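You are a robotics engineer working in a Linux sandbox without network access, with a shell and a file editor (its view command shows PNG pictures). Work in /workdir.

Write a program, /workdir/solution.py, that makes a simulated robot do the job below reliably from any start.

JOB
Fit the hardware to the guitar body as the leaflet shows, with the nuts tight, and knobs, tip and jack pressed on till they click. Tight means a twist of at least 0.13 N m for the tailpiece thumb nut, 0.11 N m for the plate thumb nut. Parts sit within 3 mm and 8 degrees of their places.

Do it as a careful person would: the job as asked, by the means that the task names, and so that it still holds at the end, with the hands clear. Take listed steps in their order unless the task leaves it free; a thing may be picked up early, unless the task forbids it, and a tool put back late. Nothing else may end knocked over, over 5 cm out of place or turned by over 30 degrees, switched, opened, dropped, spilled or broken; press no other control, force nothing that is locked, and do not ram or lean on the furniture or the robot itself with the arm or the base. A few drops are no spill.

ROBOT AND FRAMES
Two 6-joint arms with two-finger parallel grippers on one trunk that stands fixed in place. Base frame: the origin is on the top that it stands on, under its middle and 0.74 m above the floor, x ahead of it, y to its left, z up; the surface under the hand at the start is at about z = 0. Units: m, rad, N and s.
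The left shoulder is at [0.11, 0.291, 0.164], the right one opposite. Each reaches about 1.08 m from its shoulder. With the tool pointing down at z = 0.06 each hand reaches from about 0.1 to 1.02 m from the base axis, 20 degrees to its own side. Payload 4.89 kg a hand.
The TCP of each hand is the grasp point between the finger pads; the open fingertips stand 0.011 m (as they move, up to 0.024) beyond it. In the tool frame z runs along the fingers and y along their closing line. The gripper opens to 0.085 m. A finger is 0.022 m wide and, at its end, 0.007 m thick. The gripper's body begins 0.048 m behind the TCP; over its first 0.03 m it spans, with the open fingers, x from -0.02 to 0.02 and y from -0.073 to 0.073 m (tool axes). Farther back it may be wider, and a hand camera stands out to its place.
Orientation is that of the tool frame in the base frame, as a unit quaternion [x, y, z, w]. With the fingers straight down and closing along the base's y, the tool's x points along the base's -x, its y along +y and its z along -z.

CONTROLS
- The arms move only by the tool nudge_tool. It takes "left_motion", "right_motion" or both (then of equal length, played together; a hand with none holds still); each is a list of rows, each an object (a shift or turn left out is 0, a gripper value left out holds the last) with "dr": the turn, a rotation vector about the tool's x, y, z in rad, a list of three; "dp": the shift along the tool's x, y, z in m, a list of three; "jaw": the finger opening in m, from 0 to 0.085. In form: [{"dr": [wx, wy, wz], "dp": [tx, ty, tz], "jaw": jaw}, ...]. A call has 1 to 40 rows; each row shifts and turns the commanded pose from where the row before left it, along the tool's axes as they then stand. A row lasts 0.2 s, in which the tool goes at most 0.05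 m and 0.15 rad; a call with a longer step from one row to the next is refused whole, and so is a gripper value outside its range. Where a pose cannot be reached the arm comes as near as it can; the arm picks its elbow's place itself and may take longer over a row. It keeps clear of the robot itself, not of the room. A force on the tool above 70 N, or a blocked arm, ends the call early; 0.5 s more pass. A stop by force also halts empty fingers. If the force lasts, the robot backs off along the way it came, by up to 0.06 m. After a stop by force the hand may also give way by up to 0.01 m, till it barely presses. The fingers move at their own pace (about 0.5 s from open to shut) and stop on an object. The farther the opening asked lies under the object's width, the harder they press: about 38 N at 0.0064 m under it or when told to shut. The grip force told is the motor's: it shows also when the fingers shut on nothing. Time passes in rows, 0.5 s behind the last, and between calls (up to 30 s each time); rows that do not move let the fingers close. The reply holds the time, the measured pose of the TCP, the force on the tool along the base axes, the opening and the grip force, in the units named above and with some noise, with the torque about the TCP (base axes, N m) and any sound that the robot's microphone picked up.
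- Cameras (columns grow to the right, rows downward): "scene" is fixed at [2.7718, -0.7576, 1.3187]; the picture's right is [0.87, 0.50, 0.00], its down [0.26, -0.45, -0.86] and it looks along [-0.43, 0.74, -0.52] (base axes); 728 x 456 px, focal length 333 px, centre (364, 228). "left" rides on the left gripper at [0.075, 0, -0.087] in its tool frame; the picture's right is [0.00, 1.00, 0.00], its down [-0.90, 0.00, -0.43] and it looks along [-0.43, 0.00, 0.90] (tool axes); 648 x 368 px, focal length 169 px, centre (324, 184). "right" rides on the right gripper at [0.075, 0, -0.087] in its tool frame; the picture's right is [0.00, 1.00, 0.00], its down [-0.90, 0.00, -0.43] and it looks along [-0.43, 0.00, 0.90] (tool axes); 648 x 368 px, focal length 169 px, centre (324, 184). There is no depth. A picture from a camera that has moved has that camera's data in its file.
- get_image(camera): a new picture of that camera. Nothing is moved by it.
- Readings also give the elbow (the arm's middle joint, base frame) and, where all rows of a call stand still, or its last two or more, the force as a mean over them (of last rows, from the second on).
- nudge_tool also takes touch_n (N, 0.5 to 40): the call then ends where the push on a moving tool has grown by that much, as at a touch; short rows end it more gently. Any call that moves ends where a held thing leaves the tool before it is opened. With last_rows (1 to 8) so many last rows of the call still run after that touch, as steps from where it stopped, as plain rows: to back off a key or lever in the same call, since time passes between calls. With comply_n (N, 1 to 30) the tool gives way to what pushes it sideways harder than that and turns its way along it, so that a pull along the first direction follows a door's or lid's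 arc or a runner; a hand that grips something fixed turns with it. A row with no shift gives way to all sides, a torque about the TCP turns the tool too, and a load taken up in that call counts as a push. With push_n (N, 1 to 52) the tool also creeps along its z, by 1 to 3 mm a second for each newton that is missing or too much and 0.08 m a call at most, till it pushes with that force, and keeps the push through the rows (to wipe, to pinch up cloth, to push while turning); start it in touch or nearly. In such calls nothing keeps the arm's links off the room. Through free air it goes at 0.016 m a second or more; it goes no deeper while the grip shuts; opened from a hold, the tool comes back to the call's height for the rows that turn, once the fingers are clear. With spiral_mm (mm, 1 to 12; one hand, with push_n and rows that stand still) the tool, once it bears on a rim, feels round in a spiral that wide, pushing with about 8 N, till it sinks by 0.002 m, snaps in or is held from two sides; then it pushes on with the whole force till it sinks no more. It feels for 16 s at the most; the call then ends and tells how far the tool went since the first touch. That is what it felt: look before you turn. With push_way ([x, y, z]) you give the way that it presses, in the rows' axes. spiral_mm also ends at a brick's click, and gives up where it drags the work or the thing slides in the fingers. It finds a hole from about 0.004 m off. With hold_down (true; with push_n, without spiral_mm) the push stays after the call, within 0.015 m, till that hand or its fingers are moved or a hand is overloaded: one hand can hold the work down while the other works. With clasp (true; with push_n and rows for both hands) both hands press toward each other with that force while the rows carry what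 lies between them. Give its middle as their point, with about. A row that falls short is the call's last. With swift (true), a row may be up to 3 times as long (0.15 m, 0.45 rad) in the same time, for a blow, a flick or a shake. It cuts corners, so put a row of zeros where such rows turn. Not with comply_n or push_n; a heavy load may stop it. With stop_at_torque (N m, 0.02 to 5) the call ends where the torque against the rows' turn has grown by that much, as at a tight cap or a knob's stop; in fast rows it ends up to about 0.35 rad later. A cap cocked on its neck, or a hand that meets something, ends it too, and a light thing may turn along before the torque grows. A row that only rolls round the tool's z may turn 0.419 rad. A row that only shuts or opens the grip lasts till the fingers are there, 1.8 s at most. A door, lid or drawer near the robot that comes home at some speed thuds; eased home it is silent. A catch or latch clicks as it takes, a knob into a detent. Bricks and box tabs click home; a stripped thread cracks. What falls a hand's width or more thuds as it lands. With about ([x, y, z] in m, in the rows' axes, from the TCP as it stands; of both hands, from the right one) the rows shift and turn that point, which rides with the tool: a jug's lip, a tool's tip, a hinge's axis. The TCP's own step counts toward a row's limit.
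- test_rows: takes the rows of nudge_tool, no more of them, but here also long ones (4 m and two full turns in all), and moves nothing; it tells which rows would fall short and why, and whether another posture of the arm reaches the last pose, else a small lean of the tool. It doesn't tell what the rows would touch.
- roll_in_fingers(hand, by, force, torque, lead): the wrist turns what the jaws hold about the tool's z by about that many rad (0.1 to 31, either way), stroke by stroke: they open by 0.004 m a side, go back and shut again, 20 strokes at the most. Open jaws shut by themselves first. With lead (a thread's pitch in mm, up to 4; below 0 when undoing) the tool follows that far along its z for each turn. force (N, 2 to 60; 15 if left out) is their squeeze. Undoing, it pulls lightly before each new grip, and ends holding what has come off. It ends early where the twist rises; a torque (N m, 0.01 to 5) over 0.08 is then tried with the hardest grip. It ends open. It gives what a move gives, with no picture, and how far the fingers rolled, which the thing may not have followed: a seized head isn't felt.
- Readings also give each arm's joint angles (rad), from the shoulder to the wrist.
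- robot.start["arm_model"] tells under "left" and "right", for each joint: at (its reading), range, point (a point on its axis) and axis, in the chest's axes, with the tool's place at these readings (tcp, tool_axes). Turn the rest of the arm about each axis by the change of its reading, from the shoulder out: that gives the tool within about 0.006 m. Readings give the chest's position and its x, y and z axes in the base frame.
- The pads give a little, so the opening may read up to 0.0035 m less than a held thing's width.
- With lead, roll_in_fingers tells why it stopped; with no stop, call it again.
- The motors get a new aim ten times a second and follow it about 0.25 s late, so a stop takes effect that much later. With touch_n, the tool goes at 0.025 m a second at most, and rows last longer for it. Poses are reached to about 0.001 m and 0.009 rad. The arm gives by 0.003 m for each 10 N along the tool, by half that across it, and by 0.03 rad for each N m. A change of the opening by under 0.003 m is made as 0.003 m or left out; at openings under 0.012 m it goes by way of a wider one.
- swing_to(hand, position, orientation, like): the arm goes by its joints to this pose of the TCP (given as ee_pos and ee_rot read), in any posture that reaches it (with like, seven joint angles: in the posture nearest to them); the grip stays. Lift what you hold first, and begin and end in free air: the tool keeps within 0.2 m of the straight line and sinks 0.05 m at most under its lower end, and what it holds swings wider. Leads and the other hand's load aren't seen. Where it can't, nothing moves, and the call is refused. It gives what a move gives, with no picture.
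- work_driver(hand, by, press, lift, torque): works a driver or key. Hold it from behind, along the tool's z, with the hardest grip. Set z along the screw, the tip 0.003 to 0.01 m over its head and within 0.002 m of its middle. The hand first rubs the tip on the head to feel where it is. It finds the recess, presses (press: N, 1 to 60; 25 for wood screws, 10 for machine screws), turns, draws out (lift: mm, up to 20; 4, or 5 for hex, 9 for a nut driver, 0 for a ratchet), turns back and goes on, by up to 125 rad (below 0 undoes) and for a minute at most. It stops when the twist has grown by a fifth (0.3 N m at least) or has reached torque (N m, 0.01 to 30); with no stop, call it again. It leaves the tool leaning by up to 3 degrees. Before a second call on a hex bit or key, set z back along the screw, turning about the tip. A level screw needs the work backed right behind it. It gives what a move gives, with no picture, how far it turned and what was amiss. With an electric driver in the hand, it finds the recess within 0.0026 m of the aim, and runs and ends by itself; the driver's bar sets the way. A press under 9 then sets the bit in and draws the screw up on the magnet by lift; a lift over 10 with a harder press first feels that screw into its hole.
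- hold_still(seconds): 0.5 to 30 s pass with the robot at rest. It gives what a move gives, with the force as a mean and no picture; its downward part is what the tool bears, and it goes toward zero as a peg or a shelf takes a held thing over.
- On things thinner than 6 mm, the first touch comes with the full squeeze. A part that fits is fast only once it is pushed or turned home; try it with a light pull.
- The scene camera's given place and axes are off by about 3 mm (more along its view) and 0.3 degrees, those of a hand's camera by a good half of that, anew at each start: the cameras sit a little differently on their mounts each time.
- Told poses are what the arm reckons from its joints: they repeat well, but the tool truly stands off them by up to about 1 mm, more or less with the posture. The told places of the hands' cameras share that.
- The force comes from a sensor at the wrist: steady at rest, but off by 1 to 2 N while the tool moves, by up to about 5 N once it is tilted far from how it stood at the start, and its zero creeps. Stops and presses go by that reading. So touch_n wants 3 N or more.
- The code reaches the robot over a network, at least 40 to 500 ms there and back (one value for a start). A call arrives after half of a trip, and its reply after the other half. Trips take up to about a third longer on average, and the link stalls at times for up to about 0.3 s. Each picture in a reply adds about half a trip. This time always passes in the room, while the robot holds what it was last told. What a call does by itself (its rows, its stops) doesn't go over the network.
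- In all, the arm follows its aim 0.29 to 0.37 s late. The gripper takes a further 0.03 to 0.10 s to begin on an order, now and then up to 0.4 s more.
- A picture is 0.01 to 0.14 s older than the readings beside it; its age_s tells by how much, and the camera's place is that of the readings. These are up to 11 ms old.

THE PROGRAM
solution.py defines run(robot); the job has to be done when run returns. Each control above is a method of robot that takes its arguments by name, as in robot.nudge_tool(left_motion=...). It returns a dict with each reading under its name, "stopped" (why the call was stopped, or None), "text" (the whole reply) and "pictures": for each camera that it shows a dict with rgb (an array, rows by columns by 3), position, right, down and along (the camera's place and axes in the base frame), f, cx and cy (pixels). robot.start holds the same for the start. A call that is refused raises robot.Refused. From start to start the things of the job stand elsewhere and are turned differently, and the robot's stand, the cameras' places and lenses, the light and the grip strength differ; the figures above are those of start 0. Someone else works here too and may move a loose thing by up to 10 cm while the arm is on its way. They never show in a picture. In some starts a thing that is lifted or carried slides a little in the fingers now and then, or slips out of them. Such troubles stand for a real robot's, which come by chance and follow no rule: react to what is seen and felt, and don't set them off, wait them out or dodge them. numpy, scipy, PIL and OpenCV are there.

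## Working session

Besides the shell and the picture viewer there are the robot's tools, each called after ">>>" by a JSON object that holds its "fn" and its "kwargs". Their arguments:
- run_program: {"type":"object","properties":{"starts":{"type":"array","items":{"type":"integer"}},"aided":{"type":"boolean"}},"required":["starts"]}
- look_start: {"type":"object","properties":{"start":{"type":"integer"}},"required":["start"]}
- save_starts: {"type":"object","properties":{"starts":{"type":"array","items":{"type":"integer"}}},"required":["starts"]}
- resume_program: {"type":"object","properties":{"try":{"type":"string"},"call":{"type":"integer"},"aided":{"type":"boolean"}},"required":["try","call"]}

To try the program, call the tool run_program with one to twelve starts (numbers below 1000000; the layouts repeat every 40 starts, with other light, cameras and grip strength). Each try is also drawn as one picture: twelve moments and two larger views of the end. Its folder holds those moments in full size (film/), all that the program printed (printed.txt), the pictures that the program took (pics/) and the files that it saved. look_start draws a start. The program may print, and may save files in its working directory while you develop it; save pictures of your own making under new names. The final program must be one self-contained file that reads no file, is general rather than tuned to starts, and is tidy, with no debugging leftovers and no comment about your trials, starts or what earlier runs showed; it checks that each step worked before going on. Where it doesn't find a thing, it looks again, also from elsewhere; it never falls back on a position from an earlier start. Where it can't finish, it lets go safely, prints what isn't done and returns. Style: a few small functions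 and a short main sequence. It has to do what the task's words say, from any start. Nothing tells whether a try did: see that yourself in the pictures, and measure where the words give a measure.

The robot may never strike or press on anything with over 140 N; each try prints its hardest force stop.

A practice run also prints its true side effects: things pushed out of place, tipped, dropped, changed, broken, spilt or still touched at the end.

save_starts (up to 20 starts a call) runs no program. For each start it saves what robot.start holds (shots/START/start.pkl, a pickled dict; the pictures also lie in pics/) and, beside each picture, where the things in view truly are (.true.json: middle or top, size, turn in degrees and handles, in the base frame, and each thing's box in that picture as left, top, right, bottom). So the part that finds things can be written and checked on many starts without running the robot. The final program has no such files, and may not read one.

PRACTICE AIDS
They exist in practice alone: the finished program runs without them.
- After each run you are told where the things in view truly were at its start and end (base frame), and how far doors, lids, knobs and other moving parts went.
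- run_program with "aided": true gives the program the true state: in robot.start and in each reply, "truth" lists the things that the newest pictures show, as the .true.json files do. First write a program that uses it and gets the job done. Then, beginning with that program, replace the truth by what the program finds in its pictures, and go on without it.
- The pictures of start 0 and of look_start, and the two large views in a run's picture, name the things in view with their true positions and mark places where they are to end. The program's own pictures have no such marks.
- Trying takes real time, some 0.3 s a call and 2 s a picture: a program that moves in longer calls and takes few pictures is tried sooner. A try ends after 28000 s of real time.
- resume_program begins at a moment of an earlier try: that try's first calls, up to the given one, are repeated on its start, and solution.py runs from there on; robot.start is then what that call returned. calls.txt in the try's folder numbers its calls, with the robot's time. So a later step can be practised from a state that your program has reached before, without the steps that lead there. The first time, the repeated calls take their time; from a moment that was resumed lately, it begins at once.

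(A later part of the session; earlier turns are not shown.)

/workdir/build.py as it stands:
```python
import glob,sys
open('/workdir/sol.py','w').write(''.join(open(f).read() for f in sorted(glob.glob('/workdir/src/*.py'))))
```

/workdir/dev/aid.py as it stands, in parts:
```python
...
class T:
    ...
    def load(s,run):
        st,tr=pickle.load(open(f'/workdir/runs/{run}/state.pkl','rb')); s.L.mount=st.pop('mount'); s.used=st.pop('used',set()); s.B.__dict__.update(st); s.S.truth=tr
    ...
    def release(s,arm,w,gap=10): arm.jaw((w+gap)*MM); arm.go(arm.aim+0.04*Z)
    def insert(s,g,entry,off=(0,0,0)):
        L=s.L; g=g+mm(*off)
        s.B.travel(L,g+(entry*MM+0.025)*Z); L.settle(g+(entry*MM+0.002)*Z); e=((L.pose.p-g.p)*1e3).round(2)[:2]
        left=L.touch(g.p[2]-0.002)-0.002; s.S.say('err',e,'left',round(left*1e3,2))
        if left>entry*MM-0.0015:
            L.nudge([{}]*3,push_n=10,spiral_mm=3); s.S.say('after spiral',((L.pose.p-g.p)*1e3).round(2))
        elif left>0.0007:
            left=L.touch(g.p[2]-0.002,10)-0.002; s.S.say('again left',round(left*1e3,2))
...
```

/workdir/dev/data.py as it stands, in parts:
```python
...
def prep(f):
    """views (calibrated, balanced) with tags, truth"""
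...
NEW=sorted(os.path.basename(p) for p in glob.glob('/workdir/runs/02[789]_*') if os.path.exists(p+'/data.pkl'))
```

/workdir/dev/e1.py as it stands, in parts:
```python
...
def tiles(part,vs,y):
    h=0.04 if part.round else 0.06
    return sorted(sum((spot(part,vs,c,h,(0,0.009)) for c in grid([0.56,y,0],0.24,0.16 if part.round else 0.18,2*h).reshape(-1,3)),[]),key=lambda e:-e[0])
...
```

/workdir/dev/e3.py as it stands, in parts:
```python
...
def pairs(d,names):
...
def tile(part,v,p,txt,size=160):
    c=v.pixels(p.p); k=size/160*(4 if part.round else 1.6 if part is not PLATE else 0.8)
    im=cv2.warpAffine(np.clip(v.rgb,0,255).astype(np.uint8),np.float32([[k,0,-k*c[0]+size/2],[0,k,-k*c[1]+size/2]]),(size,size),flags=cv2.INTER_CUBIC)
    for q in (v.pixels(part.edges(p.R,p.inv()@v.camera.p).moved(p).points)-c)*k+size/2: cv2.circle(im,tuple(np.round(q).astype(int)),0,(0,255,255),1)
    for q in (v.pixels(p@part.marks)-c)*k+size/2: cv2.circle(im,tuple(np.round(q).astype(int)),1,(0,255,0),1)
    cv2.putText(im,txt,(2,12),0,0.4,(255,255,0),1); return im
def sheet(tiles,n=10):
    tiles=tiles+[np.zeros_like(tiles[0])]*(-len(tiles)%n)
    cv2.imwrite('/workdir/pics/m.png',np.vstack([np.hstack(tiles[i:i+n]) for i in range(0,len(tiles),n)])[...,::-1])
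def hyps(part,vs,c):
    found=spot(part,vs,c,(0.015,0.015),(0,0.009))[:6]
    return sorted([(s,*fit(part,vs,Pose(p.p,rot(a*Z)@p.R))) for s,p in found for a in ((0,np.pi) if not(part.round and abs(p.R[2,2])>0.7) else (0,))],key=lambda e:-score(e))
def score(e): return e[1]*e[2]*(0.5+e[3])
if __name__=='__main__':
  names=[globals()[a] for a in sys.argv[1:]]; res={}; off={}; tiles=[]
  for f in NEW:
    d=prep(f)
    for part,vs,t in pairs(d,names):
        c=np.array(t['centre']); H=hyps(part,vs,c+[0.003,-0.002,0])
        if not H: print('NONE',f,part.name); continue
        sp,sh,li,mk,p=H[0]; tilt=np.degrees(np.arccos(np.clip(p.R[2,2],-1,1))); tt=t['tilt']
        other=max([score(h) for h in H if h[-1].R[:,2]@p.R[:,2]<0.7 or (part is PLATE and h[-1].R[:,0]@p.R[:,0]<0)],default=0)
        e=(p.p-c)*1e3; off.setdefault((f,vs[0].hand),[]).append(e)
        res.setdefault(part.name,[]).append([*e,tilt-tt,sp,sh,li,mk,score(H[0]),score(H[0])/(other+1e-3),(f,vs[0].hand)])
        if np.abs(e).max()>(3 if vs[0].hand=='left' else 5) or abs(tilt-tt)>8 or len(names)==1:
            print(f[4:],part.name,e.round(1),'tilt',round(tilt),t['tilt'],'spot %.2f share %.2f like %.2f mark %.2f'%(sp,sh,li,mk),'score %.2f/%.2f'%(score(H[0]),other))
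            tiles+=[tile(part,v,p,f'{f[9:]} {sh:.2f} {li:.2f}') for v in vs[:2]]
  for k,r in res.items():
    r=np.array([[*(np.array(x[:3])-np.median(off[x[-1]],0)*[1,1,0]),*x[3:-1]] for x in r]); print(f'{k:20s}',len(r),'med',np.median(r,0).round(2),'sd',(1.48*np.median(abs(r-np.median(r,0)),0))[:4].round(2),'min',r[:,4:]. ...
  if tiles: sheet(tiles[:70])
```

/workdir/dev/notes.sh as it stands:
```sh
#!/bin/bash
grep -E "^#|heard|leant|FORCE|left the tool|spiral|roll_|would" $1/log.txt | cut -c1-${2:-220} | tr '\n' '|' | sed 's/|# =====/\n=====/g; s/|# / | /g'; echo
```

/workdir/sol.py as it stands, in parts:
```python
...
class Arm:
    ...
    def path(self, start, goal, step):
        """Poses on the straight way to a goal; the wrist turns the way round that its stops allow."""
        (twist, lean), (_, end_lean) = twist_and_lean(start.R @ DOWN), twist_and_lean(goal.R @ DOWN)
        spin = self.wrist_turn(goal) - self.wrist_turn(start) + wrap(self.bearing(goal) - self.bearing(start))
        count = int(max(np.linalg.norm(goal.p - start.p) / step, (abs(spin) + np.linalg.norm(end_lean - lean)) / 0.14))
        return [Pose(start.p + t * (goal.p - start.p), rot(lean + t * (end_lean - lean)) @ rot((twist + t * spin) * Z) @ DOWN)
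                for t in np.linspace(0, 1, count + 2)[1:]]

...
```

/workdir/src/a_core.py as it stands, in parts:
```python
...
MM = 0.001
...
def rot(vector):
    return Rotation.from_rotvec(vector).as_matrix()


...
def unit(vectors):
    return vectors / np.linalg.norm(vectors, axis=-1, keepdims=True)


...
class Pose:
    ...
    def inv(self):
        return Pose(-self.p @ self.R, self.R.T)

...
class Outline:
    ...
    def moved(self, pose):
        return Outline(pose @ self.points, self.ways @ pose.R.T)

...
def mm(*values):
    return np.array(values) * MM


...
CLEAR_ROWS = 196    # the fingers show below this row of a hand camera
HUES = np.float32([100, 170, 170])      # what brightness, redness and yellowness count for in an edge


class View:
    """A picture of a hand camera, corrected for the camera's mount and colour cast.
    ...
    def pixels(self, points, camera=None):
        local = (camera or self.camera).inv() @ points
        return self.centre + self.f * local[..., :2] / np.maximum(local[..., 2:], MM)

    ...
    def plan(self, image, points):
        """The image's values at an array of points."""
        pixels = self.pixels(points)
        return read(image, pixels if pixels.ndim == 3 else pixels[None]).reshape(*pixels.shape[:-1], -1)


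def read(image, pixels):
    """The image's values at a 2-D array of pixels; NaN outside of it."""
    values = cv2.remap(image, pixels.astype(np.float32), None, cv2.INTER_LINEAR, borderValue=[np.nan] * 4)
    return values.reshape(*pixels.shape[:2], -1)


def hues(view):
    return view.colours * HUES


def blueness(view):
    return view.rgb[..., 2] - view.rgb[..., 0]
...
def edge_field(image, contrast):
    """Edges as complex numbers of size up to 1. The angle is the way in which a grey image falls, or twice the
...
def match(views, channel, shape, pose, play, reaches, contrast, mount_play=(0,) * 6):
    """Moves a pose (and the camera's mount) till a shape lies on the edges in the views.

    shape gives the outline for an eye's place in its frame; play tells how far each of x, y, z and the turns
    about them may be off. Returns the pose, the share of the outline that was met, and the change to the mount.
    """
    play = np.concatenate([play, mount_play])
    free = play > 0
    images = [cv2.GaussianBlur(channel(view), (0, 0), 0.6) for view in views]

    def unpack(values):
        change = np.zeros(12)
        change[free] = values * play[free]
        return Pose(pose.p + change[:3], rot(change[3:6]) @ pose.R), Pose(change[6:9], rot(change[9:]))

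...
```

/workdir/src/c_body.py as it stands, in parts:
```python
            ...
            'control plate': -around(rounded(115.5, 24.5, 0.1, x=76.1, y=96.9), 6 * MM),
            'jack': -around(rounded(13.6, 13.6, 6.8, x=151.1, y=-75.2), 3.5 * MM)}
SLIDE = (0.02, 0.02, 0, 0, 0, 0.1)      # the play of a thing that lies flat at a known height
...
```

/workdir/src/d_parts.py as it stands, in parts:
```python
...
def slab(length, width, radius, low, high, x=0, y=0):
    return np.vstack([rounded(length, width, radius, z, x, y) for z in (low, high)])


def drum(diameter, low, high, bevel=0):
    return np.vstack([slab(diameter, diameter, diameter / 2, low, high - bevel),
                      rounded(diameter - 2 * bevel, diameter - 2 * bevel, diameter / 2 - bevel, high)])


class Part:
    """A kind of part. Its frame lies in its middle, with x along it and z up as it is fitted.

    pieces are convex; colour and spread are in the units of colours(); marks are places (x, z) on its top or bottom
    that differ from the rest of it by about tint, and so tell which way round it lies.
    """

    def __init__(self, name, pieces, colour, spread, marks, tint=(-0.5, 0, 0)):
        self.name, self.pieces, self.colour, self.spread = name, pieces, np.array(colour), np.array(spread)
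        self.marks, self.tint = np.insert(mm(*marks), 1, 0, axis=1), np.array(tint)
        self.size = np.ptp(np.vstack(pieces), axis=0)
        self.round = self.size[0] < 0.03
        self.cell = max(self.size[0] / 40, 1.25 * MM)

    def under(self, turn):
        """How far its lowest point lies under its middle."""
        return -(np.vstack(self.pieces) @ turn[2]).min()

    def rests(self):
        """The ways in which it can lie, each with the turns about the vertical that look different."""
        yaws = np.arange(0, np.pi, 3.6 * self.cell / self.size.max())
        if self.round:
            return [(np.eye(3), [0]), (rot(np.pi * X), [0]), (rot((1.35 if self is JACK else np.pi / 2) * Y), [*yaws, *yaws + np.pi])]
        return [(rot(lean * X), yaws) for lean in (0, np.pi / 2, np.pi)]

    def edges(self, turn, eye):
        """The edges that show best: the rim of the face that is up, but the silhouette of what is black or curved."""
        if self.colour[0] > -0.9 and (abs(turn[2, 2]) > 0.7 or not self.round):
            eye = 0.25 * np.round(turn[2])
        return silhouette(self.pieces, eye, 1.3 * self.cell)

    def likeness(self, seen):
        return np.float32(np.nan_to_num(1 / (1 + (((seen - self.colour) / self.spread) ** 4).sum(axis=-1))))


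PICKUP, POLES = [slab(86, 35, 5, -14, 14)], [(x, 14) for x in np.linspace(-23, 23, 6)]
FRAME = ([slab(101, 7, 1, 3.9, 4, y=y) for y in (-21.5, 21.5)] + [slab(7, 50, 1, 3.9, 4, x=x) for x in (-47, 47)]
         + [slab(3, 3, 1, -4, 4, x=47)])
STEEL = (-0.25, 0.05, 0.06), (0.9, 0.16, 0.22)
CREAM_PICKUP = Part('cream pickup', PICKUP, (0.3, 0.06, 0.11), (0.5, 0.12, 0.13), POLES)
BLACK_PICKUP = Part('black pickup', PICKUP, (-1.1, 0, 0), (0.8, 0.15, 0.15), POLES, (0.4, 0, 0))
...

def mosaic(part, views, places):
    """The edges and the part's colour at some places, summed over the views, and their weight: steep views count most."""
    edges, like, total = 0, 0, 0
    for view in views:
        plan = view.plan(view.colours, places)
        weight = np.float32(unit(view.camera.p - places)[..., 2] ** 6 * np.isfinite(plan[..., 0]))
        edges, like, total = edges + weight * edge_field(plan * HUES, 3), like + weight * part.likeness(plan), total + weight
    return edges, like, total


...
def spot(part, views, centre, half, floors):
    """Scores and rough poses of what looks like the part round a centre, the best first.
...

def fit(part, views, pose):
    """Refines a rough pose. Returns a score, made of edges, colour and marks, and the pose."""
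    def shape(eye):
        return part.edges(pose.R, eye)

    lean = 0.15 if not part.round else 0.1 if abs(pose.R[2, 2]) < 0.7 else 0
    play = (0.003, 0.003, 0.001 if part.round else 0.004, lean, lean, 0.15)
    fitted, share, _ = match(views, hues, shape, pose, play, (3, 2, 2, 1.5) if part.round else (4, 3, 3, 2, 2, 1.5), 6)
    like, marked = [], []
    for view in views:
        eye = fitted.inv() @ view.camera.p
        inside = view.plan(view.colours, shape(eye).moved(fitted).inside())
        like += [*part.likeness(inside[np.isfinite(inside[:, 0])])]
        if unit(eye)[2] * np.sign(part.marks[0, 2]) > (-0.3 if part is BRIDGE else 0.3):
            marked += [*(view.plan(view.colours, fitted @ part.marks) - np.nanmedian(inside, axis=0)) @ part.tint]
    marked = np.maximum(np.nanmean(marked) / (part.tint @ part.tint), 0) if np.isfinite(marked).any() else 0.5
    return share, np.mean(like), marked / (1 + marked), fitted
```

```bash
cd /workdir; cat dev/aid.py; cat dev/fake.py
```

```text
import sys; sys.path.insert(0,'/workdir')
from devlib import *
import traceback
class T:
    def __init__(s,robot):
        s.S=Spy(robot); s.B=Bench(s.S); s.L,s.R=s.B.left,s.B.right; s.used=set()
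    def load(s,run):
        st,tr=pickle.load(open(f'/workdir/runs/{run}/state.pkl','rb')); s.L.mount=st.pop('mount'); s.used=st.pop('used',set()); s.B.__dict__.update(st); s.S.truth=tr
    def dump(s):
        pickle.dump(({k:v for k,v in s.B.__dict__.items() if k not in('left','right')}|{'mount':s.L.mount,'used':s.used},s.S.truth),open('state.pkl','wb'))
    def roll(s,**k): s.L.take(s.S.roll_in_fingers(hand='left',**k))
    def retry(s,name,f):
        for k in range(3):
            try: return f()
            except Trouble as e:
                s.S.say('TROUBLE',e)
                if 'left the tool' not in str(e): raise
                s.over(s.L.pose.at_height(0).p*[1,0.5,1]+[0,0.31,0],0.16,0,'lost '+name); s.S.truth[name]=[x for x in s.S.shots[-1]['truth'] if x['name']==name]; s.used={u for u in s.used if u[0]!=name}
    def truth(s,name,side=None):
        l=[t for t in s.S.truth[name] if abs(t['centre'][1]-s.B.body.p[1])>0.24]
        l=[t for t in l if (name,tuple(t['centre'][:2])) not in s.used]; t=l[0]; s.used.add((name,tuple(t['centre'][:2]))); s.S.truth[name]=[x for x in s.S.truth[name] if x is not t]; return t
    def grasp(s,arm,p,yaw,w,tip,gap=14):
        g=pointing_down(np.array(p)+(tip*MM+finger_tips(w*MM))*Z,yaw)
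        s.B.travel(arm,g+0.035*Z,jaw=(w+gap)*MM); arm.settle(g+0.003*Z); arm.touch(g.p[2]); arm.jaw(0); return g
    def pose(s,p,yaw,w,tip): return pointing_down(np.array(p)+(tip*MM+finger_tips(w*MM))*Z,yaw)
    def release(s,arm,w,gap=10): arm.jaw((w+gap)*MM); arm.go(arm.aim+0.04*Z)
    def insert(s,g,entry,off=(0,0,0)):
        L=s.L; g=g+mm(*off)
        s.B.travel(L,g+(entry*MM+0.025)*Z); L.settle(g+(entry*MM+0.002)*Z); e=((L.pose.p-g.p)*1e3).round(2)[:2]
        left=L.touch(g.p[2]-0.002)-0.002; s.S.say('err',e,'left',round(left*1e3,2))
        if left>entry*MM-0.0015:
            L.nudge([{}]*3,push_n=10,spiral_mm=3); s.S.say('after spiral',((L.pose.p-g.p)*1e3).round(2))
        elif left>0.0007:
            left=L.touch(g.p[2]-0.002,10)-0.002; s.S.say('again left',round(left*1e3,2))
    def feel(s,u,v,h,w=0,yaw=0):
        L=s.L; g=pointing_down(s.B.body@mm(u,v,h)+finger_tips(w*MM)*Z,s.B.body.yaw-np.pi/2+yaw)
        s.B.travel(L,g+0.012*Z,jaw=w*MM); L.go(g+0.004*Z); left=L.touch(g.p[2]-0.01)-0.01; s.S.say('height at',u,v,round(h+left*1e3,2)); L.go(L.aim+0.02*Z)
    def over(s,p,h=0.06,yaw=0,tag=''):
        s.S.tag=tag; s.B.travel(s.L,pointing_down(np.array(p)+h*Z,yaw)@Pose([-0.075,0,0]),jaw=OPEN); return s.L.look()
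    def refit(s):
        B=s.B; v=s.over(B.body@mm(40,20,0),0.09,B.body.yaw-np.pi/2,'refit'); old=B.body
        B.body,share,_=match([v],blueness,B.body_edges(),B.body,SLIDE,(5,3,2,2),12); s.S.say('body moved',((B.body.p-old.p)*1e3).round(2)[:2],round(np.degrees(B.body.yaw-old.yaw),2),round(share,2))
    def long_part(s,name,l,w,h,tip,seat,entry):
        S,B,L,R=s.S,s.B,s.L,s.R
        t=s.truth(name); S.say('=====',name); B.rest(L)
        yaw=np.radians(t['yaw']+90); yaw=(yaw+np.pi/4)%np.pi-np.pi/4
        s.grasp(R,[*t['centre'][:2],t['foot_top_z'][0]],yaw,w,tip)
        stage=B.body@Pose(mm(-75,88,0)); g=s.pose(stage.p,stage.yaw,w,tip)
        B.travel(R,g+0.03*Z); R.go(g+0.003*Z); R.touch(g.p[2]-0.003); s.release(R,w); B.travel(R,pointing_down([0.5,-0.3,0.2],0.5))
        for k in range(3):
            try: return s.from_stage(name,l,w,h,tip,seat,entry,stage)
            except Trouble as e:
                S.say('TROUBLE',e)
                if 'left the tool' not in str(e): raise
    def from_stage(s,name,l,w,h,tip,seat,entry,stage):
        S,B,L,R=s.S,s.B,s.L,s.R
        s.refit()
        v=s.over(stage.p,0.06,stage.yaw-np.pi/2,'stage '+name)
        pose,share,_=match([v],blueness,-rectangle(h*MM*Z,l*MM/2,w*MM/2,3*MM),stage,SLIDE,(6,4,2,2),10)
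        S.say('stage fit',((B.body.inv()@pose.p)*1e3).round(2),round(np.degrees(pose.yaw-B.body.yaw),2),round(share,2))
        s.grasp(L,pose.p,pose.yaw,w,tip); off=pose.inv()@L.pose.p; S.say('grip offset',(off*1e3).round(2),'w',L.opening)
        target=B.body@level(mm(*seat),-np.pi/2)
        s.insert(pointing_down(target@[off[0],0,off[2]],target.yaw),entry); s.release(L,w); B.fitted.append(name)
    def round_pick(s,name,w,tip,yaw=0.):
        S,B,L=s.S,s.B,s.L; t=s.truth(name); S.say('=====',name,t['centre'],t['tilt']); s.refit()
        p=np.array([*t['centre'][:2],t['foot_top_z'][0]])
        B.make_room(L,[s.pose(p,a,w,tip) for a in (yaw,yaw+np.pi/2)])
        s.grasp(L,p,yaw+np.pi/2,w,tip,8); a=L.pose; L.jaw((w+8)*MM)
        L.go(pointing_down(L.aim.p,yaw)); L.jaw(0); d=L.pose.R[:,0]; off=(a.p-L.pose.p)@d; S.say('w',L.opening,'off',round(off*1e3,2))
        return np.array([off,0,0]),L.pose.p[2]-p[2]
    def round_part(s,name,w,tip,seat,entry,yaw,off=(0,0,0),pick_yaw=0.):
        o,dz=s.round_pick(name,w,tip,pick_yaw)
        g=pointing_down(s.B.body@mm(*seat)+dz*Z,s.B.body.yaw+yaw)@Pose(-o); s.insert(g,entry,off); return g
def guard(f):
    def run(robot):
        t=T(robot)
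        try: f(t,t.S,t.B,t.L,t.R)
        except Trouble as e: print('TROUBLE',e)
        except Exception as e: print(traceback.format_exc()[-600:])
        finally: t.S.save()
    return run
import sys,pickle; sys.path.insert(0,'/workdir')
from devlib import *
class Fake:
    Refused=Exception
    def __init__(s,n=0): s.start=pickle.load(open(f'/workdir/shots/{n}/start.pkl','rb'))
```

```bash
cd /workdir; python3 build.py; export OMP_NUM_THREADS=1; (time python3 dev/e3.py > /tmp/e3.txt 2>&1) 2>/tmp/t3 & (time python3 dev/e1.py > /tmp/e1.txt 2>&1) 2>/tmp/t1; wait; cat /tmp/e1.txt; cat /tmp/t1; cat /tmp/e3.txt /tmp/t3
```

```text
start10: am_pickup +73-31[3] ck_pickup +72-15[3] ckup_ring +69+68-32[4] ge_collar +70+67-16[2] tailpiece +70-26[2] bridge +74-43[3] piece_nut +89+85-43[3] rrel_jack -79-73(!![(4, 32)])[3] rol_plate +85-35[1] plate_nut +61+47-23[2] witch_tip +65[2] knob +83+82+69-28[3]  3.1s
start12: am_pickup +85-32[3] ck_pickup +75-24[3] ckup_ring +84+81-48[4] ge_collar +74+63-11[2] tailpiece +60-25[1] bridge +53-40[3] piece_nut +79+74-39[3] rrel_jack -65-54(!![(3, 26)])[3] rol_plate +67-32[1] plate_nut +78+49-25[2] witch_tip +65[2] knob +80+72+66-25[3]  3.0s
start14: am_pickup +81-19[3] ck_pickup +72-16[3] ckup_ring +80+76-34[4] ge_collar +73+59-11[2] tailpiece +64-21[2] bridge +78-41[3] piece_nut +88+80-46[3] rrel_jack -76-66(!![(2, 53)])[3] rol_plate +60-25[1] plate_nut +78+59-23[2] witch_tip +59[2] knob +85+82+72-25[3]  3.0s
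start17: am_pickup +80-24[3] ck_pickup +68-31[2] ckup_ring +77+75-29[4] ge_collar +79+59-14[2] tailpiece +59-23[2] bridge +61-36[3] piece_nut +81+70-36[3] rrel_jack -69-55(!![(2, 32)])[4] rol_plate +85-35[1] plate_nut +66+58-26[2] witch_tip +51[3] knob +83+70+67-26[3]  3.5s
start19: am_pickup +80-17[3] ck_pickup +67-16[3] ckup_ring +74+71-32[4] ge_collar +75+71-15[2] tailpiece +62-23[2] bridge +67-38[3] piece_nut +76+70-40[2] rrel_jack -65-55(!![(8, 24)])[3] rol_plate +60-23[1] plate_nut +62+59-42[2] witch_tip +51[2] knob +79+71+63-25[3]  2.8s
start22: am_pickup +82-26[2] ck_pickup +64-21[2] ckup_ring +80+75-40[4] ge_collar +64+63-16[2] tailpiece +47-17[1] bridge +70-40[2] piece_nut +89+75-40[3] rrel_jack -74-59(!![(2, 40)])[3] rol_plate +88-27[1] plate_nut +73+59-31[2] witch_tip +44[2] knob +86+80+75-27[3]  2.7s
start25: am_pickup +56-21[3] ck_pickup +69-28[3] ckup_ring +76+68-33[4] tailpiece +60-18[2] bridge +39-35[3]  3.0s
start30: am_pickup +82-20[2] ck_pickup +69-24[2] ckup_ring +76+68-35[4] ge_collar +67+61-18[2] tailpiece +59-22[1] bridge +48-46[2] piece_nut +78+54-32[2] rrel_jack -56-41(!![(2, 35)])[3] rol_plate +79-30[1] plate_nut +81+75-42[2] witch_tip +49[2] knob +73+70+66-21[3]  2.8s
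start36: am_pickup +82-19[3] ck_pickup +62-19[2] ckup_ring +78+73-35[4] ge_collar +80+69-12[2] tailpiece +67-18[1] bridge +43-43[2] piece_nut +82+72-45[2] rrel_jack -73-67(!![(3, 29)])[3] rol_plate +87-29[1] plate_nut +80+65-22[2] witch_tip +53[2] knob +86+85+66-28[3]  2.7s
start38: am_pickup +77-26[3] ck_pickup +71-40[2] ckup_ring +71+67-34[4] ge_collar +80+62-11[2] tailpiece +71-24[1] bridge +59-46[2] piece_nut +75+54-36[2] rrel_jack -63+40[3] rol_plate +81-25[1] plate_nut +75+53-26[2] witch_tip +54[2] knob +83+82+69-25[3]  2.9s
start39: am_pickup +72-20[3] ck_pickup +65-26[3] ckup_ring +73+67-29[4] tailpiece +60-22[2] bridge -49-48(!![])[3]  2.6s
start5: am_pickup +76-25[3] ck_pickup +62-40[3] ckup_ring +68+66-30[4] ge_collar +65+56-11[2] tailpiece +64-26[1] bridge -62-51(!![(2, 45)])[2] piece_nut +80+74-47[2] rrel_jack -71-53(!![(3, 31)])[3] rol_plate +84-30[1] plate_nut +72+62-24[2] witch_tip +63[2] knob +79+68+66-26[3]  2.9s

real	5m22.653s
user	5m14.294s
sys	0m9.293s
start10 cream pickup [-1.1 -0.6  2.1] tilt 156 26 spot 0.66 share 0.93 like 0.89 mark 0.33 score 0.69/0.67
start10 guitar bridge [  0.6   0.1 -12.9] tilt 31 0 spot 0.64 share 0.78 like 0.79 mark 0.54 score 0.64/0.52
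start10 control plate [-0.8 -0.9  1.2] tilt 11 0 spot 0.76 share 0.73 like 0.96 mark 0.66 score 0.81/0.58
start12 tailpiece [-1.1  2.5 -1.8] tilt 10 0 spot 0.66 share 0.73 like 0.78 mark 0.62 score 0.64/0.48
start12 guitar bridge [ -3.1   1.2 -15.3] tilt 25 11 spot 0.52 share 0.54 like 0.82 mark 0.56 score 0.47/0.47
start22 black pickup [-0.1 -0.6 -1.9] tilt 85 0 spot 0.61 share 0.62 like 0.81 mark 0.33 score 0.42/0.41
start22 guitar bridge [-0.5 -0.2  1.6] tilt 22 0 spot 0.71 share 0.66 like 0.87 mark 0.66 score 0.66/0.41
start25 guitar bridge [ -0.4  -3.5 -10.3] tilt 28 11 spot 0.56 share 0.61 like 0.88 mark 0.62 score 0.60/0.55
start30 guitar bridge [-1.4  0.9 -3.6] tilt 30 0 spot 0.58 share 0.64 like 0.82 mark 0.65 score 0.60/0.44
start38 guitar knob [ 1.1 -0.8 -5.7] tilt 0 0 spot 0.54 share 0.62 like 0.88 mark 0.33 score 0.45/0.29
start39 tailpiece [ 0.9 -0.2 -1.9] tilt 10 0 spot 0.52 share 0.74 like 0.80 mark 0.70 score 0.71/0.49
start5 guitar knob [ 0.3 -1.3 -6.7] tilt 0 0 spot 0.59 share 0.55 like 0.88 mark 0.33 score 0.41/0.35
start5 guitar knob [ 0.8 -1.4 -3.3] tilt 0 0 spot 0.70 share 0.62 like 0.88 mark 0.33 score 0.45/0.33
start5 guitar knob [ 0.1 -1.3 -6.6] tilt 0 0 spot 0.58 share 0.58 like 0.86 mark 0.33 score 0.41/0.32
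cream pickup         11 med [-0.29  0.15 -0.25  2.49  0.71  0.74  0.96  0.47  0.69  1.17] sd [0.68 0.43 1.39 1.64] min [0.5  0.64 0.75 0.33 0.57 1.01]
black pickup         12 med [ 0.36  0.36 -2.54  1.99  0.6   0.68  0.68  0.57  0.49  1.21] sd [0.62 0.53 1.46 2.09] min [0.48 0.61 0.6  0.33 0.42 1.02]
pickup ring          24 med [-0.2  -0.07  0.89  0.73  0.7   0.85  0.99  0.63  0.88  1.36] sd [0.71 0.57 0.84 0.46] min [0.54 0.48 0.85 0.46 0.52 1.15]
tailpiece            12 med [ 0.64 -0.26 -1.75  2.43  0.66  0.77  0.81  0.69  0.73  1.4 ] sd [0.96 0.85 0.68 1.97] min [0.5  0.68 0.72 0.45 0.56 1.13]
guitar bridge        12 med [-0.42 -0.16 -1.01  5.06  0.57  0.72  0.88  0.66  0.66  1.39] sd [2.18 0.82 0.62 6.07] min [0.35 0.47 0.79 0.45 0.47 1.02]
control plate        10 med [-0.12  0.56  0.48  4.84  0.76  0.78  0.98  0.65  0.87  1.4 ] sd [0.21 0.32 0.66 3.29] min [0.52 0.73 0.94 0.57 0.81 1.28]
bridge collar        20 med [-0.03  0.19 -0.18  0.    0.76  0.74  0.95  0.77  0.87  1.53] sd [0.23 0.16 0.35 0.  ] min [0.61 0.59 0.77 0.73 0.71 1.37]
tailpiece thumb nut  20 med [ 0.08  0.01 -0.45  0.    0.83  0.86  0.98  0.74  1.04  1.48] sd [0.13 0.09 0.29 0.  ] min [0.65 0.67 0.88 0.66 0.82 1.37]
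barrel jack          10 med [ 0.27 -0.33 -0.85  0.19  0.4   0.7   0.89  0.62  0.68  2.61] sd [0.1  0.13 0.9  1.25] min [0.34 0.62 0.82 0.15 0.41 1.6 ]
plate thumb nut      20 med [ 0.    0.   -0.52  0.    0.68  0.85  0.64  0.69  0.62  1.4 ] sd [0.09 0.08 0.47 0.  ] min [0.59 0.67 0.53 0.65 0.46 1.18]
guitar knob          25 med [-0.05 -0.23 -0.95  0.    0.73  0.65  0.89  0.33  0.49  1.51] sd [0.26 0.32 0.75 0.  ] min [0.54 0.55 0.86 0.33 0.41 1.11]
switch tip           10 med [-0.29 -0.28  0.25 -0.62  0.7   0.91  0.83  0.33  0.62  1.33] sd [0.13 0.28 0.36 2.48] min [0.67 0.7  0.78 0.33 0.55 1.02]

real	1m20.245s
user	1m18.289s
sys	0m0.887s
```

View /workdir/pics/m.png

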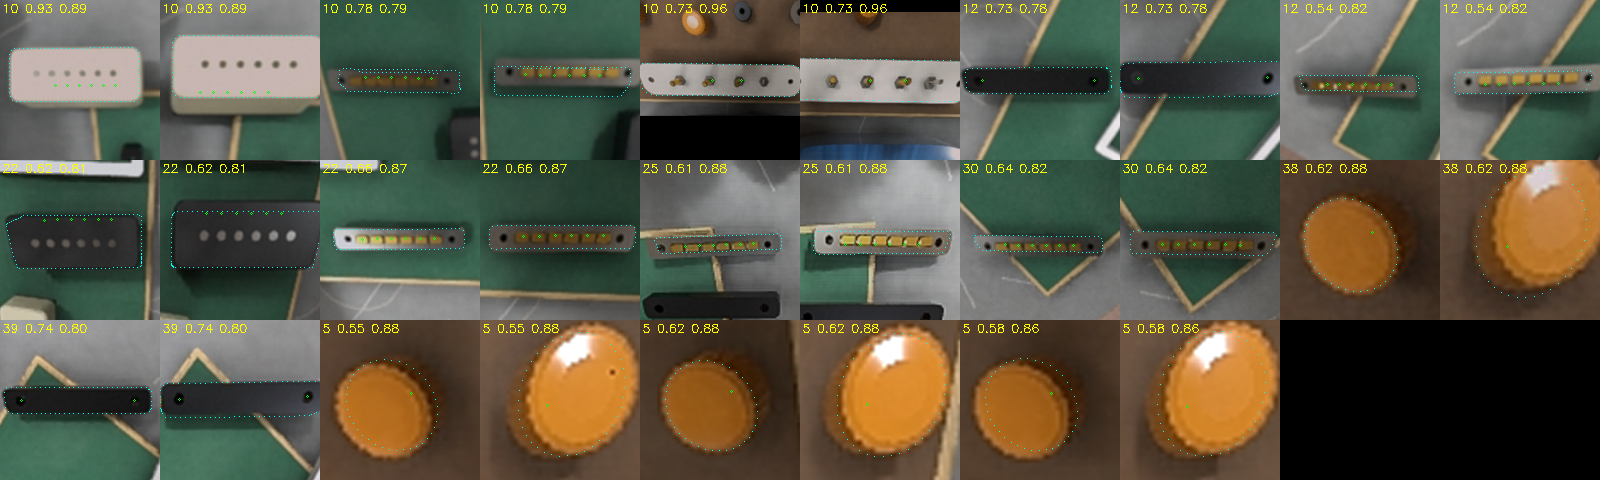

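```bash
cd /workdir; cat runs/027_start39/printed.txt | head; cat runs/027_start25/printed.txt | head; python3 - <<'E'
import sys; sys.path.insert(0,'/workdir/dev')
from data import *
d=prep('027_start39'); print(d['body'].p, d['truth']['guitar bridge'])
import json,glob
# tilt statistics over all saved starts
from collections import defaultdict
T=defaultdict(list)
for f in sorted(glob.glob('/workdir/shots/*/pics/*scene*.true.json')):
    j=json.load(open(f)); n=f.split('/')[3]
    for t in (j if isinstance(j,list) else j.get('things',[])):
        if t.get('tilt',0)>3 and t['name'] in [p.name for p in PARTS]: T[t['name']].append((n,t['tilt']))
for k,v in T.items(): print(k,v)
E
```

```text
calib True [0.19   0.3345 0.    ] [0.5683 0.3014 0.0435]
TROUBLE the leaflet could not be slid
{} ['switch tip']
calib True [0.212  0.3175 0.    ] [0.57   0.3501 0.0435]
TROUBLE the left arm did not get there (out of reach)
{} []
[0.5683 0.3014 0.0435] [{'name': 'guitar bridge', 'centre': [0.715, -0.167, 0.016], 'size': [0.014, 0.092, 0.014], 'yaw': -88.0, 'tilt': 0, 'foot_top_z': [0.009, 0.023]}]
cream pickup [('1', 10), ('10', 26), ('121', 10), ('16', 14), ('2', 17), ('21', 12), ('25', 13), ('27', 13), ('35', 12), ('41', 10), ('42', 17), ('50', 26), ('81', 10), ('82', 17)]
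barrel jack [('10', 75), ('12', 75), ('17', 75), ('19', 75), ('22', 75), ('30', 75), ('31', 90), ('36', 75), ('38', 75), ('39', 75), ('45', 75), ('5', 75), ('5012', 75), ('777777', 75)]
tailpiece [('1003', 12), ('21', 12), ('3', 12), ('33', 90), ('35', 11), ('37', 9), ('43', 12)]
pickup ring [('11', 7), ('15', 6), ('17', 8), ('21', 5), ('25', 8), ('26', 6), ('30', 5), ('31', 12), ('32', 7), ('34', 7), ('39', 8), ('4', 13), ('44', 13), ('46', 13), ('51', 7), ('6', 13), ('777777', 8)]
guitar bridge [('12', 11), ('16', 11), ('17', 10), ('2', 16), ('25', 11), ('4', 13), ('42', 16), ('44', 13), ('45', 90), ('46', 16), ('5', 90), ('5012', 11), ('6', 16), ('777777', 10), ('82', 16)]
switch tip [('25', 90)]
```

```bash
cd /workdir; python3 - <<'E'
import sys; sys.path.insert(0,'/workdir/dev')
from data import *
for f in NEW:
    d=prep(f); print(f[4:],d['body'].p,round(np.degrees(d['body'].yaw)),d['share'].round(2),d['mount'].p*1e3)
d=prep('027_start39')
vs=[v for v in d['views'] if v.tag=='gsurvey']
ims=[]
for v in vs:
    c=v.pixels(np.array([0.715,-0.167,0.016])); k=2
    ims.append(cv2.warpAffine(np.clip(v.rgb,0,255).astype(np.uint8),np.float32([[k,0,-k*c[0]+100],[0,k,-k*c[1]+100]]),(200,200),flags=cv2.INTER_CUBIC))
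cv2.imwrite('pics/m.png',np.hstack(ims)[...,::-1])
E
ls runs/026_start0; bash dev/notes.sh runs/026_start0 160 | cut -c1-900 | tail -8
```

```text
start10 [0.6263 0.2507 0.0435] 91 0.92 [0.5111 0.3339 0.2089]
start12 [0.627  0.2461 0.0435] 92 0.96 [1.4765 0.5025 0.3265]
start14 [0.6091 0.2921 0.0435] 90 0.89 [ 1.7785 -0.7286 -2.2696]
start17 [0.5803 0.3033 0.0435] 89 0.95 [ 0.5311 -0.6246  0.9201]
start19 [0.6235 0.2424 0.0435] 88 0.96 [ 0.6337 -1.4283 -0.2893]
start22 [0.6206 0.2475 0.0435] 89 0.96 [-0.0331 -0.6105 -0.7811]
start25 [0.57   0.3501 0.0435] 92 0.95 [ 0.4652 -1.3561  0.2187]
start30 [0.607  0.2541 0.0435] 90 0.97 [-0.3653 -0.2013 -0.9747]
start36 [0.5873 0.2957 0.0435] 89 0.95 [ 1.3191  0.4329 -1.2828]
start38 [0.6164 0.3531 0.0435] 92 0.97 [ 0.0415 -0.8765  1.9081]
start39 [0.5683 0.3014 0.0435] 91 0.97 [0.5831 1.5866 2.6532]
start5 [0.5683 0.3444 0.0435] 90 0.97 [-1.3707 -1.3403 -0.8339]
calls.txt
data.pkl
film
film.png
log.txt
pics
printed.txt
solution.py
state.pkl
# body moved [-0.02 -0.05] -0.03 0.82 | plate [0.569  0.5566 0.009 ] -0.0022369897698197657 1.0 | grip offset [ 0.12  0.1  30.8 ] w 0.034 | err [-0.18  0.02] left 8.3|12 t1076 nudge l [461.1 371.7  67. ] -89.6 f [0.1 1.4 0.5] w34.0 g38 {'push_n': 10, 'spiral_mm': 3} stopped in row 3 (left hand): it sank and bears again, or is | after spiral [0.52 2.32 0.7 ] | height at 72 97 2.7 | height at 88 97 17.6 | height at 28 97 18.6 | height at 0 97 11.0
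===== plate thumb nut [0.597, 0.622, 0.014] 0 | body moved [0.62 0.03] -0.25 0.88 | w 0.016 off 0.3 | nut over seat 4.800000000000012 [0.1423 0.2467 4.8   ]|52 t1198 roll_ l [462.2 294.   75.1] -150.3 [-0.9  0.3] f [0.6 1.7 0.2] tq [-0.22  0.1  -0.01] w24.8 g0 {'by': 31, 'torque': 0.2, 'lead': 0.8}  ['fingers rolled | over seat [0.04 0.05 1.2 ]|53 t1266 roll_ l [462.6 293.9  71.9] -150.5 [-0.5  1. ] f [-0.2  1.8 -0.2] tq [-0.25 -0.03 -0.02] w24.8 g0 {'by': 31, 'torque': 0.2, 'lead': 0.8}  ['fingers rol | over seat [ 0.44 -0.05 -2.  ]|54 t1300 roll_ l [462.3 294.1  70.9] -0.8 [-0.7  1.3] f [ 0.   2.  -0.2] tq [-0.28  0.    0.  ] w23.9 g0 {'by': 31, 'torque': 0.2, 'lead': 0.8} the twist at the | over seat [ 0.14  0.15 -3.  ] | w 0.0153 [-0.34  0.04  0.08] | check stopped in row 2 (left hand): the torque grew by the amount asked; the commanded pose is now the measured one [-0.23  0.    0.03
===== plate thumb nut [0.563, 0.696, 0.014] 0 | body moved [-0.09 -0.4 ] 0.04 0.86 | w 0.0155 off 0.1 | nut over seat 4.49999999999999 [-0.1884  0.3256  4.5   ]|84 t1406 roll_ l [461.1 446.2  75.2] -130.1 f [ 0.1  2.1 -0.2] tq [-0.29  0.03 -0.01] w23.9 g0 {'by': 31, 'torque': 0.2, 'lead': 1.0}  ['fingers rolled: 17.977' | over seat [0.01 0.73 0.9 ]|85 t1475 roll_ l [460.4 445.8  70.9] -129.8 [-0.6 -0.4] f [ 0.1  1.3 -0.4] tq [-0.17  0.02 -0.01] w23.9 g0 {'by': 31, 'torque': 0.2, 'lead': 1.0}  ['fingers rol | over seat [-0.69  0.33 -3.4 ]|86 t1496 roll_ l [460.6 445.6  70.8] 44.7 [-0.7  0.5] f [ 0.1  1.5 -0.5] tq [-0.21  0.02 -0.01] w22.8 g0 {'by': 31, 'torque': 0.2, 'lead': 1.0} the twist at the | over seat [-0.49  0.13 -3.5 ] | w 0.0148 [-0.22 -0.04 -0.03] | check stopped in row 3 (left hand): the torque grew by the amount asked; the commanded pose is now the measured one [-0.16 -0.04 -
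===== guitar knob [0.496, 0.634, 0.018] 0 | body moved [ 0.1 -0.2] 0.04 0.86 | w 0.0196 off 0.2 | over 6 [ 0.0356 -0.0042 10.7   ] | top 23.800000000000008 | push 12 [ 0.93 -0.4   0.5 ] [-2.8  0.5 11. ]|123 t1557 nudge l [462.1 412.7  89.8] 90.3 f [-5.6 -0.5 21.4] w0.0 g28 {'push_n': 22}  ['heard: snap'] | push 22 [ 0.93 -0.5  -0.7 ] [-5.6 -0.5 21.4] | height at 120 97 22.7
===== guitar knob [0.558, 0.607, 0.018] 0 | body moved [-0.35 -0.12] 0.05 0.86 | w 0.02 off 0.1 | over 6 [-0.1166  0.6092  3.2   ] | top 23.9|157 t1612 nudge l [461.6 380.8  90. ] 90.3 f [-3.2  1.2 14.2] tq [-0.28  0.15  0.  ] w0.0 g28 {'push_n': 12}  ['heard: snap'] | push 12 [ 0.68 -0.19 -0.5 ] [-3.2  1.2 14.2] | height at 88 97 22.6
===== guitar knob [0.641, 0.64, 0.018] 0 | body moved [-0.13 -0.01] 0.01 0.86 | w 0.0192 off 0.0 | over 6 [0.2102 0.3442 0.6   ] | top 23.900000000000027 | push 12 [ 0.61 -0.26  0.6 ] [-1.2  2.3 13. ] | push 22 [ 0.71 -0.16  0.2 ] [-3.8  1.9 23.7]|188 t1667 nudge l [461.6 349.1  89.9] 90.0 f [-5.8  1.5 32.1] w0.0 g28 {'push_n': 32}  ['heard: snap'] | push 32 [ 0.61  0.14 -0.6 ] [-5.8  1.5 32.1] | height at 56 97 22.6
===== switch tip [0.491, 0.68, 0.018] 0 | body moved [0.39 0.13] -0.07 0.84 | w 0.012 off -0.1 | over 6 [ 0.1937  0.1966 12.5   ]|216 t1714 nudge l [461.8 322.1  88.8] 90.6 [0.5 0.3] f [0.6 1.3 1.1] w12.0 g37 {'push_n': 10, 'spiral_mm': 3} stopped in row 3 (left hand): it sank and bears ag | after spiral [0.19 1.   7.  ] | top 30.40000000000003 | push 12 [ 0.09 -0.1   7.1 ] [-0.8  2.2 10.7] | push 22 [0.49 0.1  5.7 ] [-5.4  1.2 21.3] | push 32 [ 0.49 -0.    5.1 ] [-7.8  0.7 31.7]|224 t1731 nudge l [461.6 321.3  91.3] 90.6 f [-12.4   0.9  45.6] tq [-0.18  0.48  0.01] w0.0 g27 {'push_n': 45}  ['heard: snap'] | push 45 [-0.01  0.1   0.8 ] [-12.4   0.9  45.6] |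 height at 28 97 24.6 | body moved [0.05 0.02] -0.03 0.86|
```

View /workdir/pics/m.png

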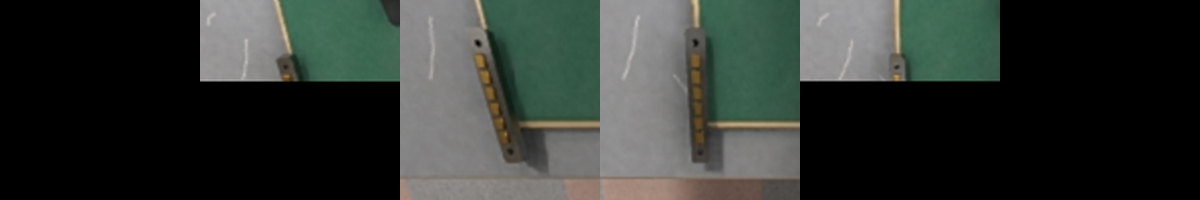

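View /workdir/start0/pics/000_scene.png

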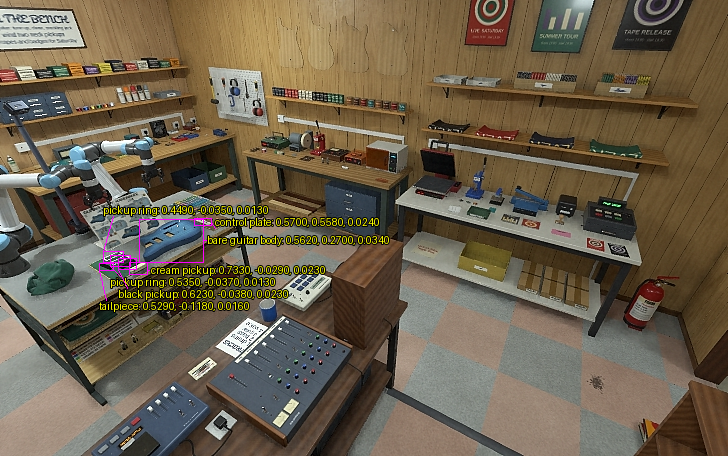

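```bash
cd /workdir
python3 - <<'E'
import re
s=open('src/a_core.py').read()
s=s.replace("return Pose(pose.p + change[:3], rot(change[3:6]) @ pose.R), Pose(change[6:9], rot(change[9:]))","return Pose(pose.p + change[:3], pose.R @ rot(change[3:6])), Pose(change[6:9], rot(change[9:]))")
s=s.replace("""shape gives the outline for an eye's place in its frame; play tells how far each of x, y, z and the turns
    about them may be off.""","""shape gives the outline for an eye's place in its frame; play tells how far each of x, y, z and the turns
    about its own axes may be off.""")
s=s.replace("""def hues(view):
    return view.colours * HUES


""","")
s=s.replace("HUES = np.float32([100, 170, 170])      # what brightness, redness and yellowness count for in an edge\n","")
open('src/a_core.py','w').write(s)
s=open('src/c_body.py').read()
s=s.replace("'jack': -around","'barrel jack': -around")
open('src/c_body.py','w').write(s)
s=open('src/d_parts.py').read()
a=s.index('class Part:'); b=s.index('    def under')
s=s[:a]+'''class Part:
    """A kind of part. Its frame lies in its middle, with x along it and z up as it is fitted.

    pieces are convex; depth is how far the fingers reach down its sides; colour and spread are in the units of
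    View.colours; marks are places (x, z) on its top or bottom that differ from the rest of it by about tint, and so
    tell which way round it lies; gains tell what brightness, redness and yellowness count for in its edges.
    """

    def __init__(self, name, pieces, depth, colour, spread, marks, tint=(-0.3, 0, 0), gains=(100, 170, 170)):
        self.name, self.pieces, self.depth = name, pieces, depth * MM
        self.colour, self.spread, self.tint, self.gains = np.float32([colour, spread, tint, gains])
        self.marks = np.insert(mm(*marks), 1, 0, axis=1)
        self.size = np.ptp(np.vstack(pieces), axis=0)
        self.round = self.size[0] < 0.03
        self.cell = max(self.size[0] / 40, 1.25 * MM)

'''+s[b:]
a=s.index("CREAM_PICKUP = Part"); b=s.index("def mosaic")
s=s[:a]+'''CREAM_PICKUP = Part('cream pickup', PICKUP, 10, (0.3, 0.06, 0.11), (0.5, 0.12, 0.13), POLES, (-0.15, 0, 0))
BLACK_PICKUP = Part('black pickup', PICKUP, 10, (-1.1, 0, 0), (0.8, 0.15, 0.15), POLES, (0.15, 0, 0))
RING = Part('pickup ring', FRAME, 6.5, (0.45, 0.02, -0.01), (0.5, 0.1, 0.1), [(0, 4)])
COLLAR = Part('bridge collar', [drum(15, -4, 4, 0.7)], 6.5, (-0.2, 0.23, 0.7), (0.9, 0.14, 0.35), [(0, 4)])
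TAILPIECE = Part('tailpiece', [slab(106, 18, 5, -6.5, 6.5)], 11, (-1.25, -0.02, -0.02), (0.75, 0.15, 0.15), [(-41, 6.5), (41, 6.5)])
BRIDGE = Part('guitar bridge', [slab(92, 14, 3, -7, 4), slab(60, 7, 0.5, 4, 7)], 12, (-0.35, 0.08, 0.3), (0.9, 0.17, 0.45),
              [(x, 5.5) for x in np.linspace(-25, 25, 6)], (0, 0, 0.3))
TAIL_NUT = Part('tailpiece thumb nut', [drum(18.6, -5.5, 5.5, 1.3)], 7, *STEEL, [(0, 5.5)])
JACK = Part('barrel jack', [drum(20.7, 2, 10.5, 0.6), drum(13, -10, 2)], 8, *STEEL, [(0, 10.5)])
PLATE = Part('control plate', [slab(174, 34, 11, -4, -1.3), slab(112, 22, 8, -15, -4)], 5.7, (0.3, 0.03, 0), (0.5, 0.1, 0.12),
             [(23, 0.1), (-9, 0.1)])
PLATE_NUT = Part('plate thumb nut', [drum(16, -5, 5, 1.3)], 6.5, (-1.4, 0.02, -0.02), (0.85, 0.2, 0.2), [(0, 5)])
TIP = Part('switch tip', [drum(11.5, -8.2, 8.2, 2.5)], 12, (-0.7, 1.05, -0.02), (0.8, 0.5, 0.22), [(0, -8.2)])
KNOB = Part('guitar knob', [drum(20, -8.5, 8.5, 2.4)], 12, (-0.3, 0.46, 0.9), (0.7, 0.2, 0.45), [(0, -8.5)], gains=(130, 60, 60))


'''+s[b:]
s=s.replace("edge_field(plan * HUES, 3)","edge_field(plan * part.gains, 3)")
a=s.index("def fit(")
s=s[:a]+'''def fit(part, views, pose, tilted=False):
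    """Refines a rough pose, on the level or tilted. Returns a score, made of edges, colour and marks, and the pose."""
    def shape(eye):
        return part.edges(pose.R, eye)

    turns = [part.size[1] * 3, 0.1, 0.1] if tilted else 0.1 * np.round(abs(pose.R[2])) * [1, 1, not part.round]
    fitted, share, _ = match(views, lambda view: view.colours * part.gains, shape, pose, (0.003, 0.003, 0.002 * tilted, *turns),
                             (3, 2, 2, 1.5) if part.round else (4, 3, 3, 2, 2, 1.5), 6)
    like, marked = [], []
    for view in views:
        eye = fitted.inv() @ view.camera.p
        inside = view.plan(view.colours, shape(eye).moved(fitted).inside())
        like += [*part.likeness(inside[np.isfinite(inside[:, 0])])]
        if unit(eye)[2] * np.sign(part.marks[0, 2]) > (-0.3 if part is BRIDGE else 0.3):
            marked += [*(view.plan(view.colours, fitted @ part.marks) - np.nanmedian(inside, axis=0)) @ part.tint]
    marked = np.maximum(np.nanmean(marked) / (part.tint @ part.tint), 0) if np.isfinite(marked).any() else 0.5
    fitted.why = share, np.mean(like), marked
    return share * np.mean(like) * (0.5 + marked / (1 + marked)), fitted


def recognise(part, views, centre, floors):
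    """The best score and pose that a part has near a centre, in views from close by."""
    found = spot(part, views, centre, [0.015 if part.round else 0.025] * 2, floors)
    rough = [pose for up in (1, 0, -1) for pose in [pose for _, pose in found if round(pose.R[2, 2]) == up][:3]]
    rough += [Pose(pose.p, rot(np.pi * Z) @ pose.R) for pose in rough if part is PLATE or round(pose.R[2, 2]) == 0]
    results = [(0, None)] + [fit(part, views, pose) for pose in rough]
    if not part.round:
        for score, pose in (fit(part, views, pose, tilted=True) for pose in rough):
            foot = pose.p[2] - part.under(pose.R)
            results.append((0.9 * score / (1 + ((foot - np.clip(foot, min(floors), max(floors))) / 0.005) ** 2), pose))
    recognise.all = results[1:]
    return max(results, key=lambda result: result[0])
'''
open('src/d_parts.py','w').write(s)

s=open('dev/e3.py').read()
a=s.index('def hyps'); 
s=s[:a]+'''if __name__=='__main__':
  names=[globals()[a] for a in sys.argv[1:]]; res={}; off={}; tiles=[]
  for f in NEW:
    d=prep(f)
    for part,vs,t in pairs(d,names):
        c=np.array(t['centre']); sc,p=recognise(part,vs,c+[0.003,-0.002,0],(0,0.009))
        if not p: print('NONE',f,part.name); continue
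        sh,li,mk=p.why; tilt=np.degrees(np.arccos(np.clip(p.R[2,2],-1,1))); tt=t['tilt']
        other=max([s for s,q in recognise.all if q.R[:,2]@p.R[:,2]<0.7 or (part is PLATE and q.R[:,0]@p.R[:,0]<0)],default=0)
        e=(p.p-c)*1e3; off.setdefault((f,vs[0].hand),[]).append(e)
        res.setdefault(part.name,[]).append([*e,tilt-tt,sh,li,mk,sc,sc/(other+1e-3),(f,vs[0].hand)])
        if np.abs(e).max()>(3 if vs[0].hand=='left' else 5) or abs(tilt-tt)>7 or len(names)==1 or sc<1.1*other:
            print(f[4:],part.name,e.round(1),'tilt',round(tilt),t['tilt'],'share %.2f like %.2f mark %.2f'%(sh,li,mk),'score %.2f/%.2f'%(sc,other))
            tiles+=[tile(part,v,p,f'{f[9:]} {sh:.2f} {li:.2f}') for v in vs[:2]]
  for k,r in res.items():
    r=np.array([[*(np.array(x[:3])-np.median(off[x[-1]],0)*[1,1,0]),*x[3:-1]] for x in r]); print(f'{k:20s}',len(r),'med',np.median(r,0).round(2),'sd',(1.48*np.median(abs(r-np.median(r,0)),0))[:4].round(2),'min',r[:,4:].min(0).round(2))
  if tiles: sheet(tiles[:70])
'''
open('dev/e3.py','w').write(s)
E
python3 build.py; export OMP_NUM_THREADS=1; python3 dev/e3.py CREAM_PICKUP BLACK_PICKUP RING TAILPIECE BRIDGE PLATE > /tmp/a.txt & python3 dev/e3.py COLLAR TAIL_NUT JACK PLATE_NUT TIP KNOB; wait; cat /tmp/a.txt
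```

```text
Traceback (most recent call last):
  File "/workdir/dev/e3.py", line 4, in <module>
    BY={p.name:p for p in PARTS}
                          ^^^^^
NameError: name 'PARTS' is not defined
Traceback (most recent call last):
  File "/workdir/dev/e3.py", line 4, in <module>
    BY={p.name:p for p in PARTS}
                          ^^^^^
NameError: name 'PARTS' is not defined
```

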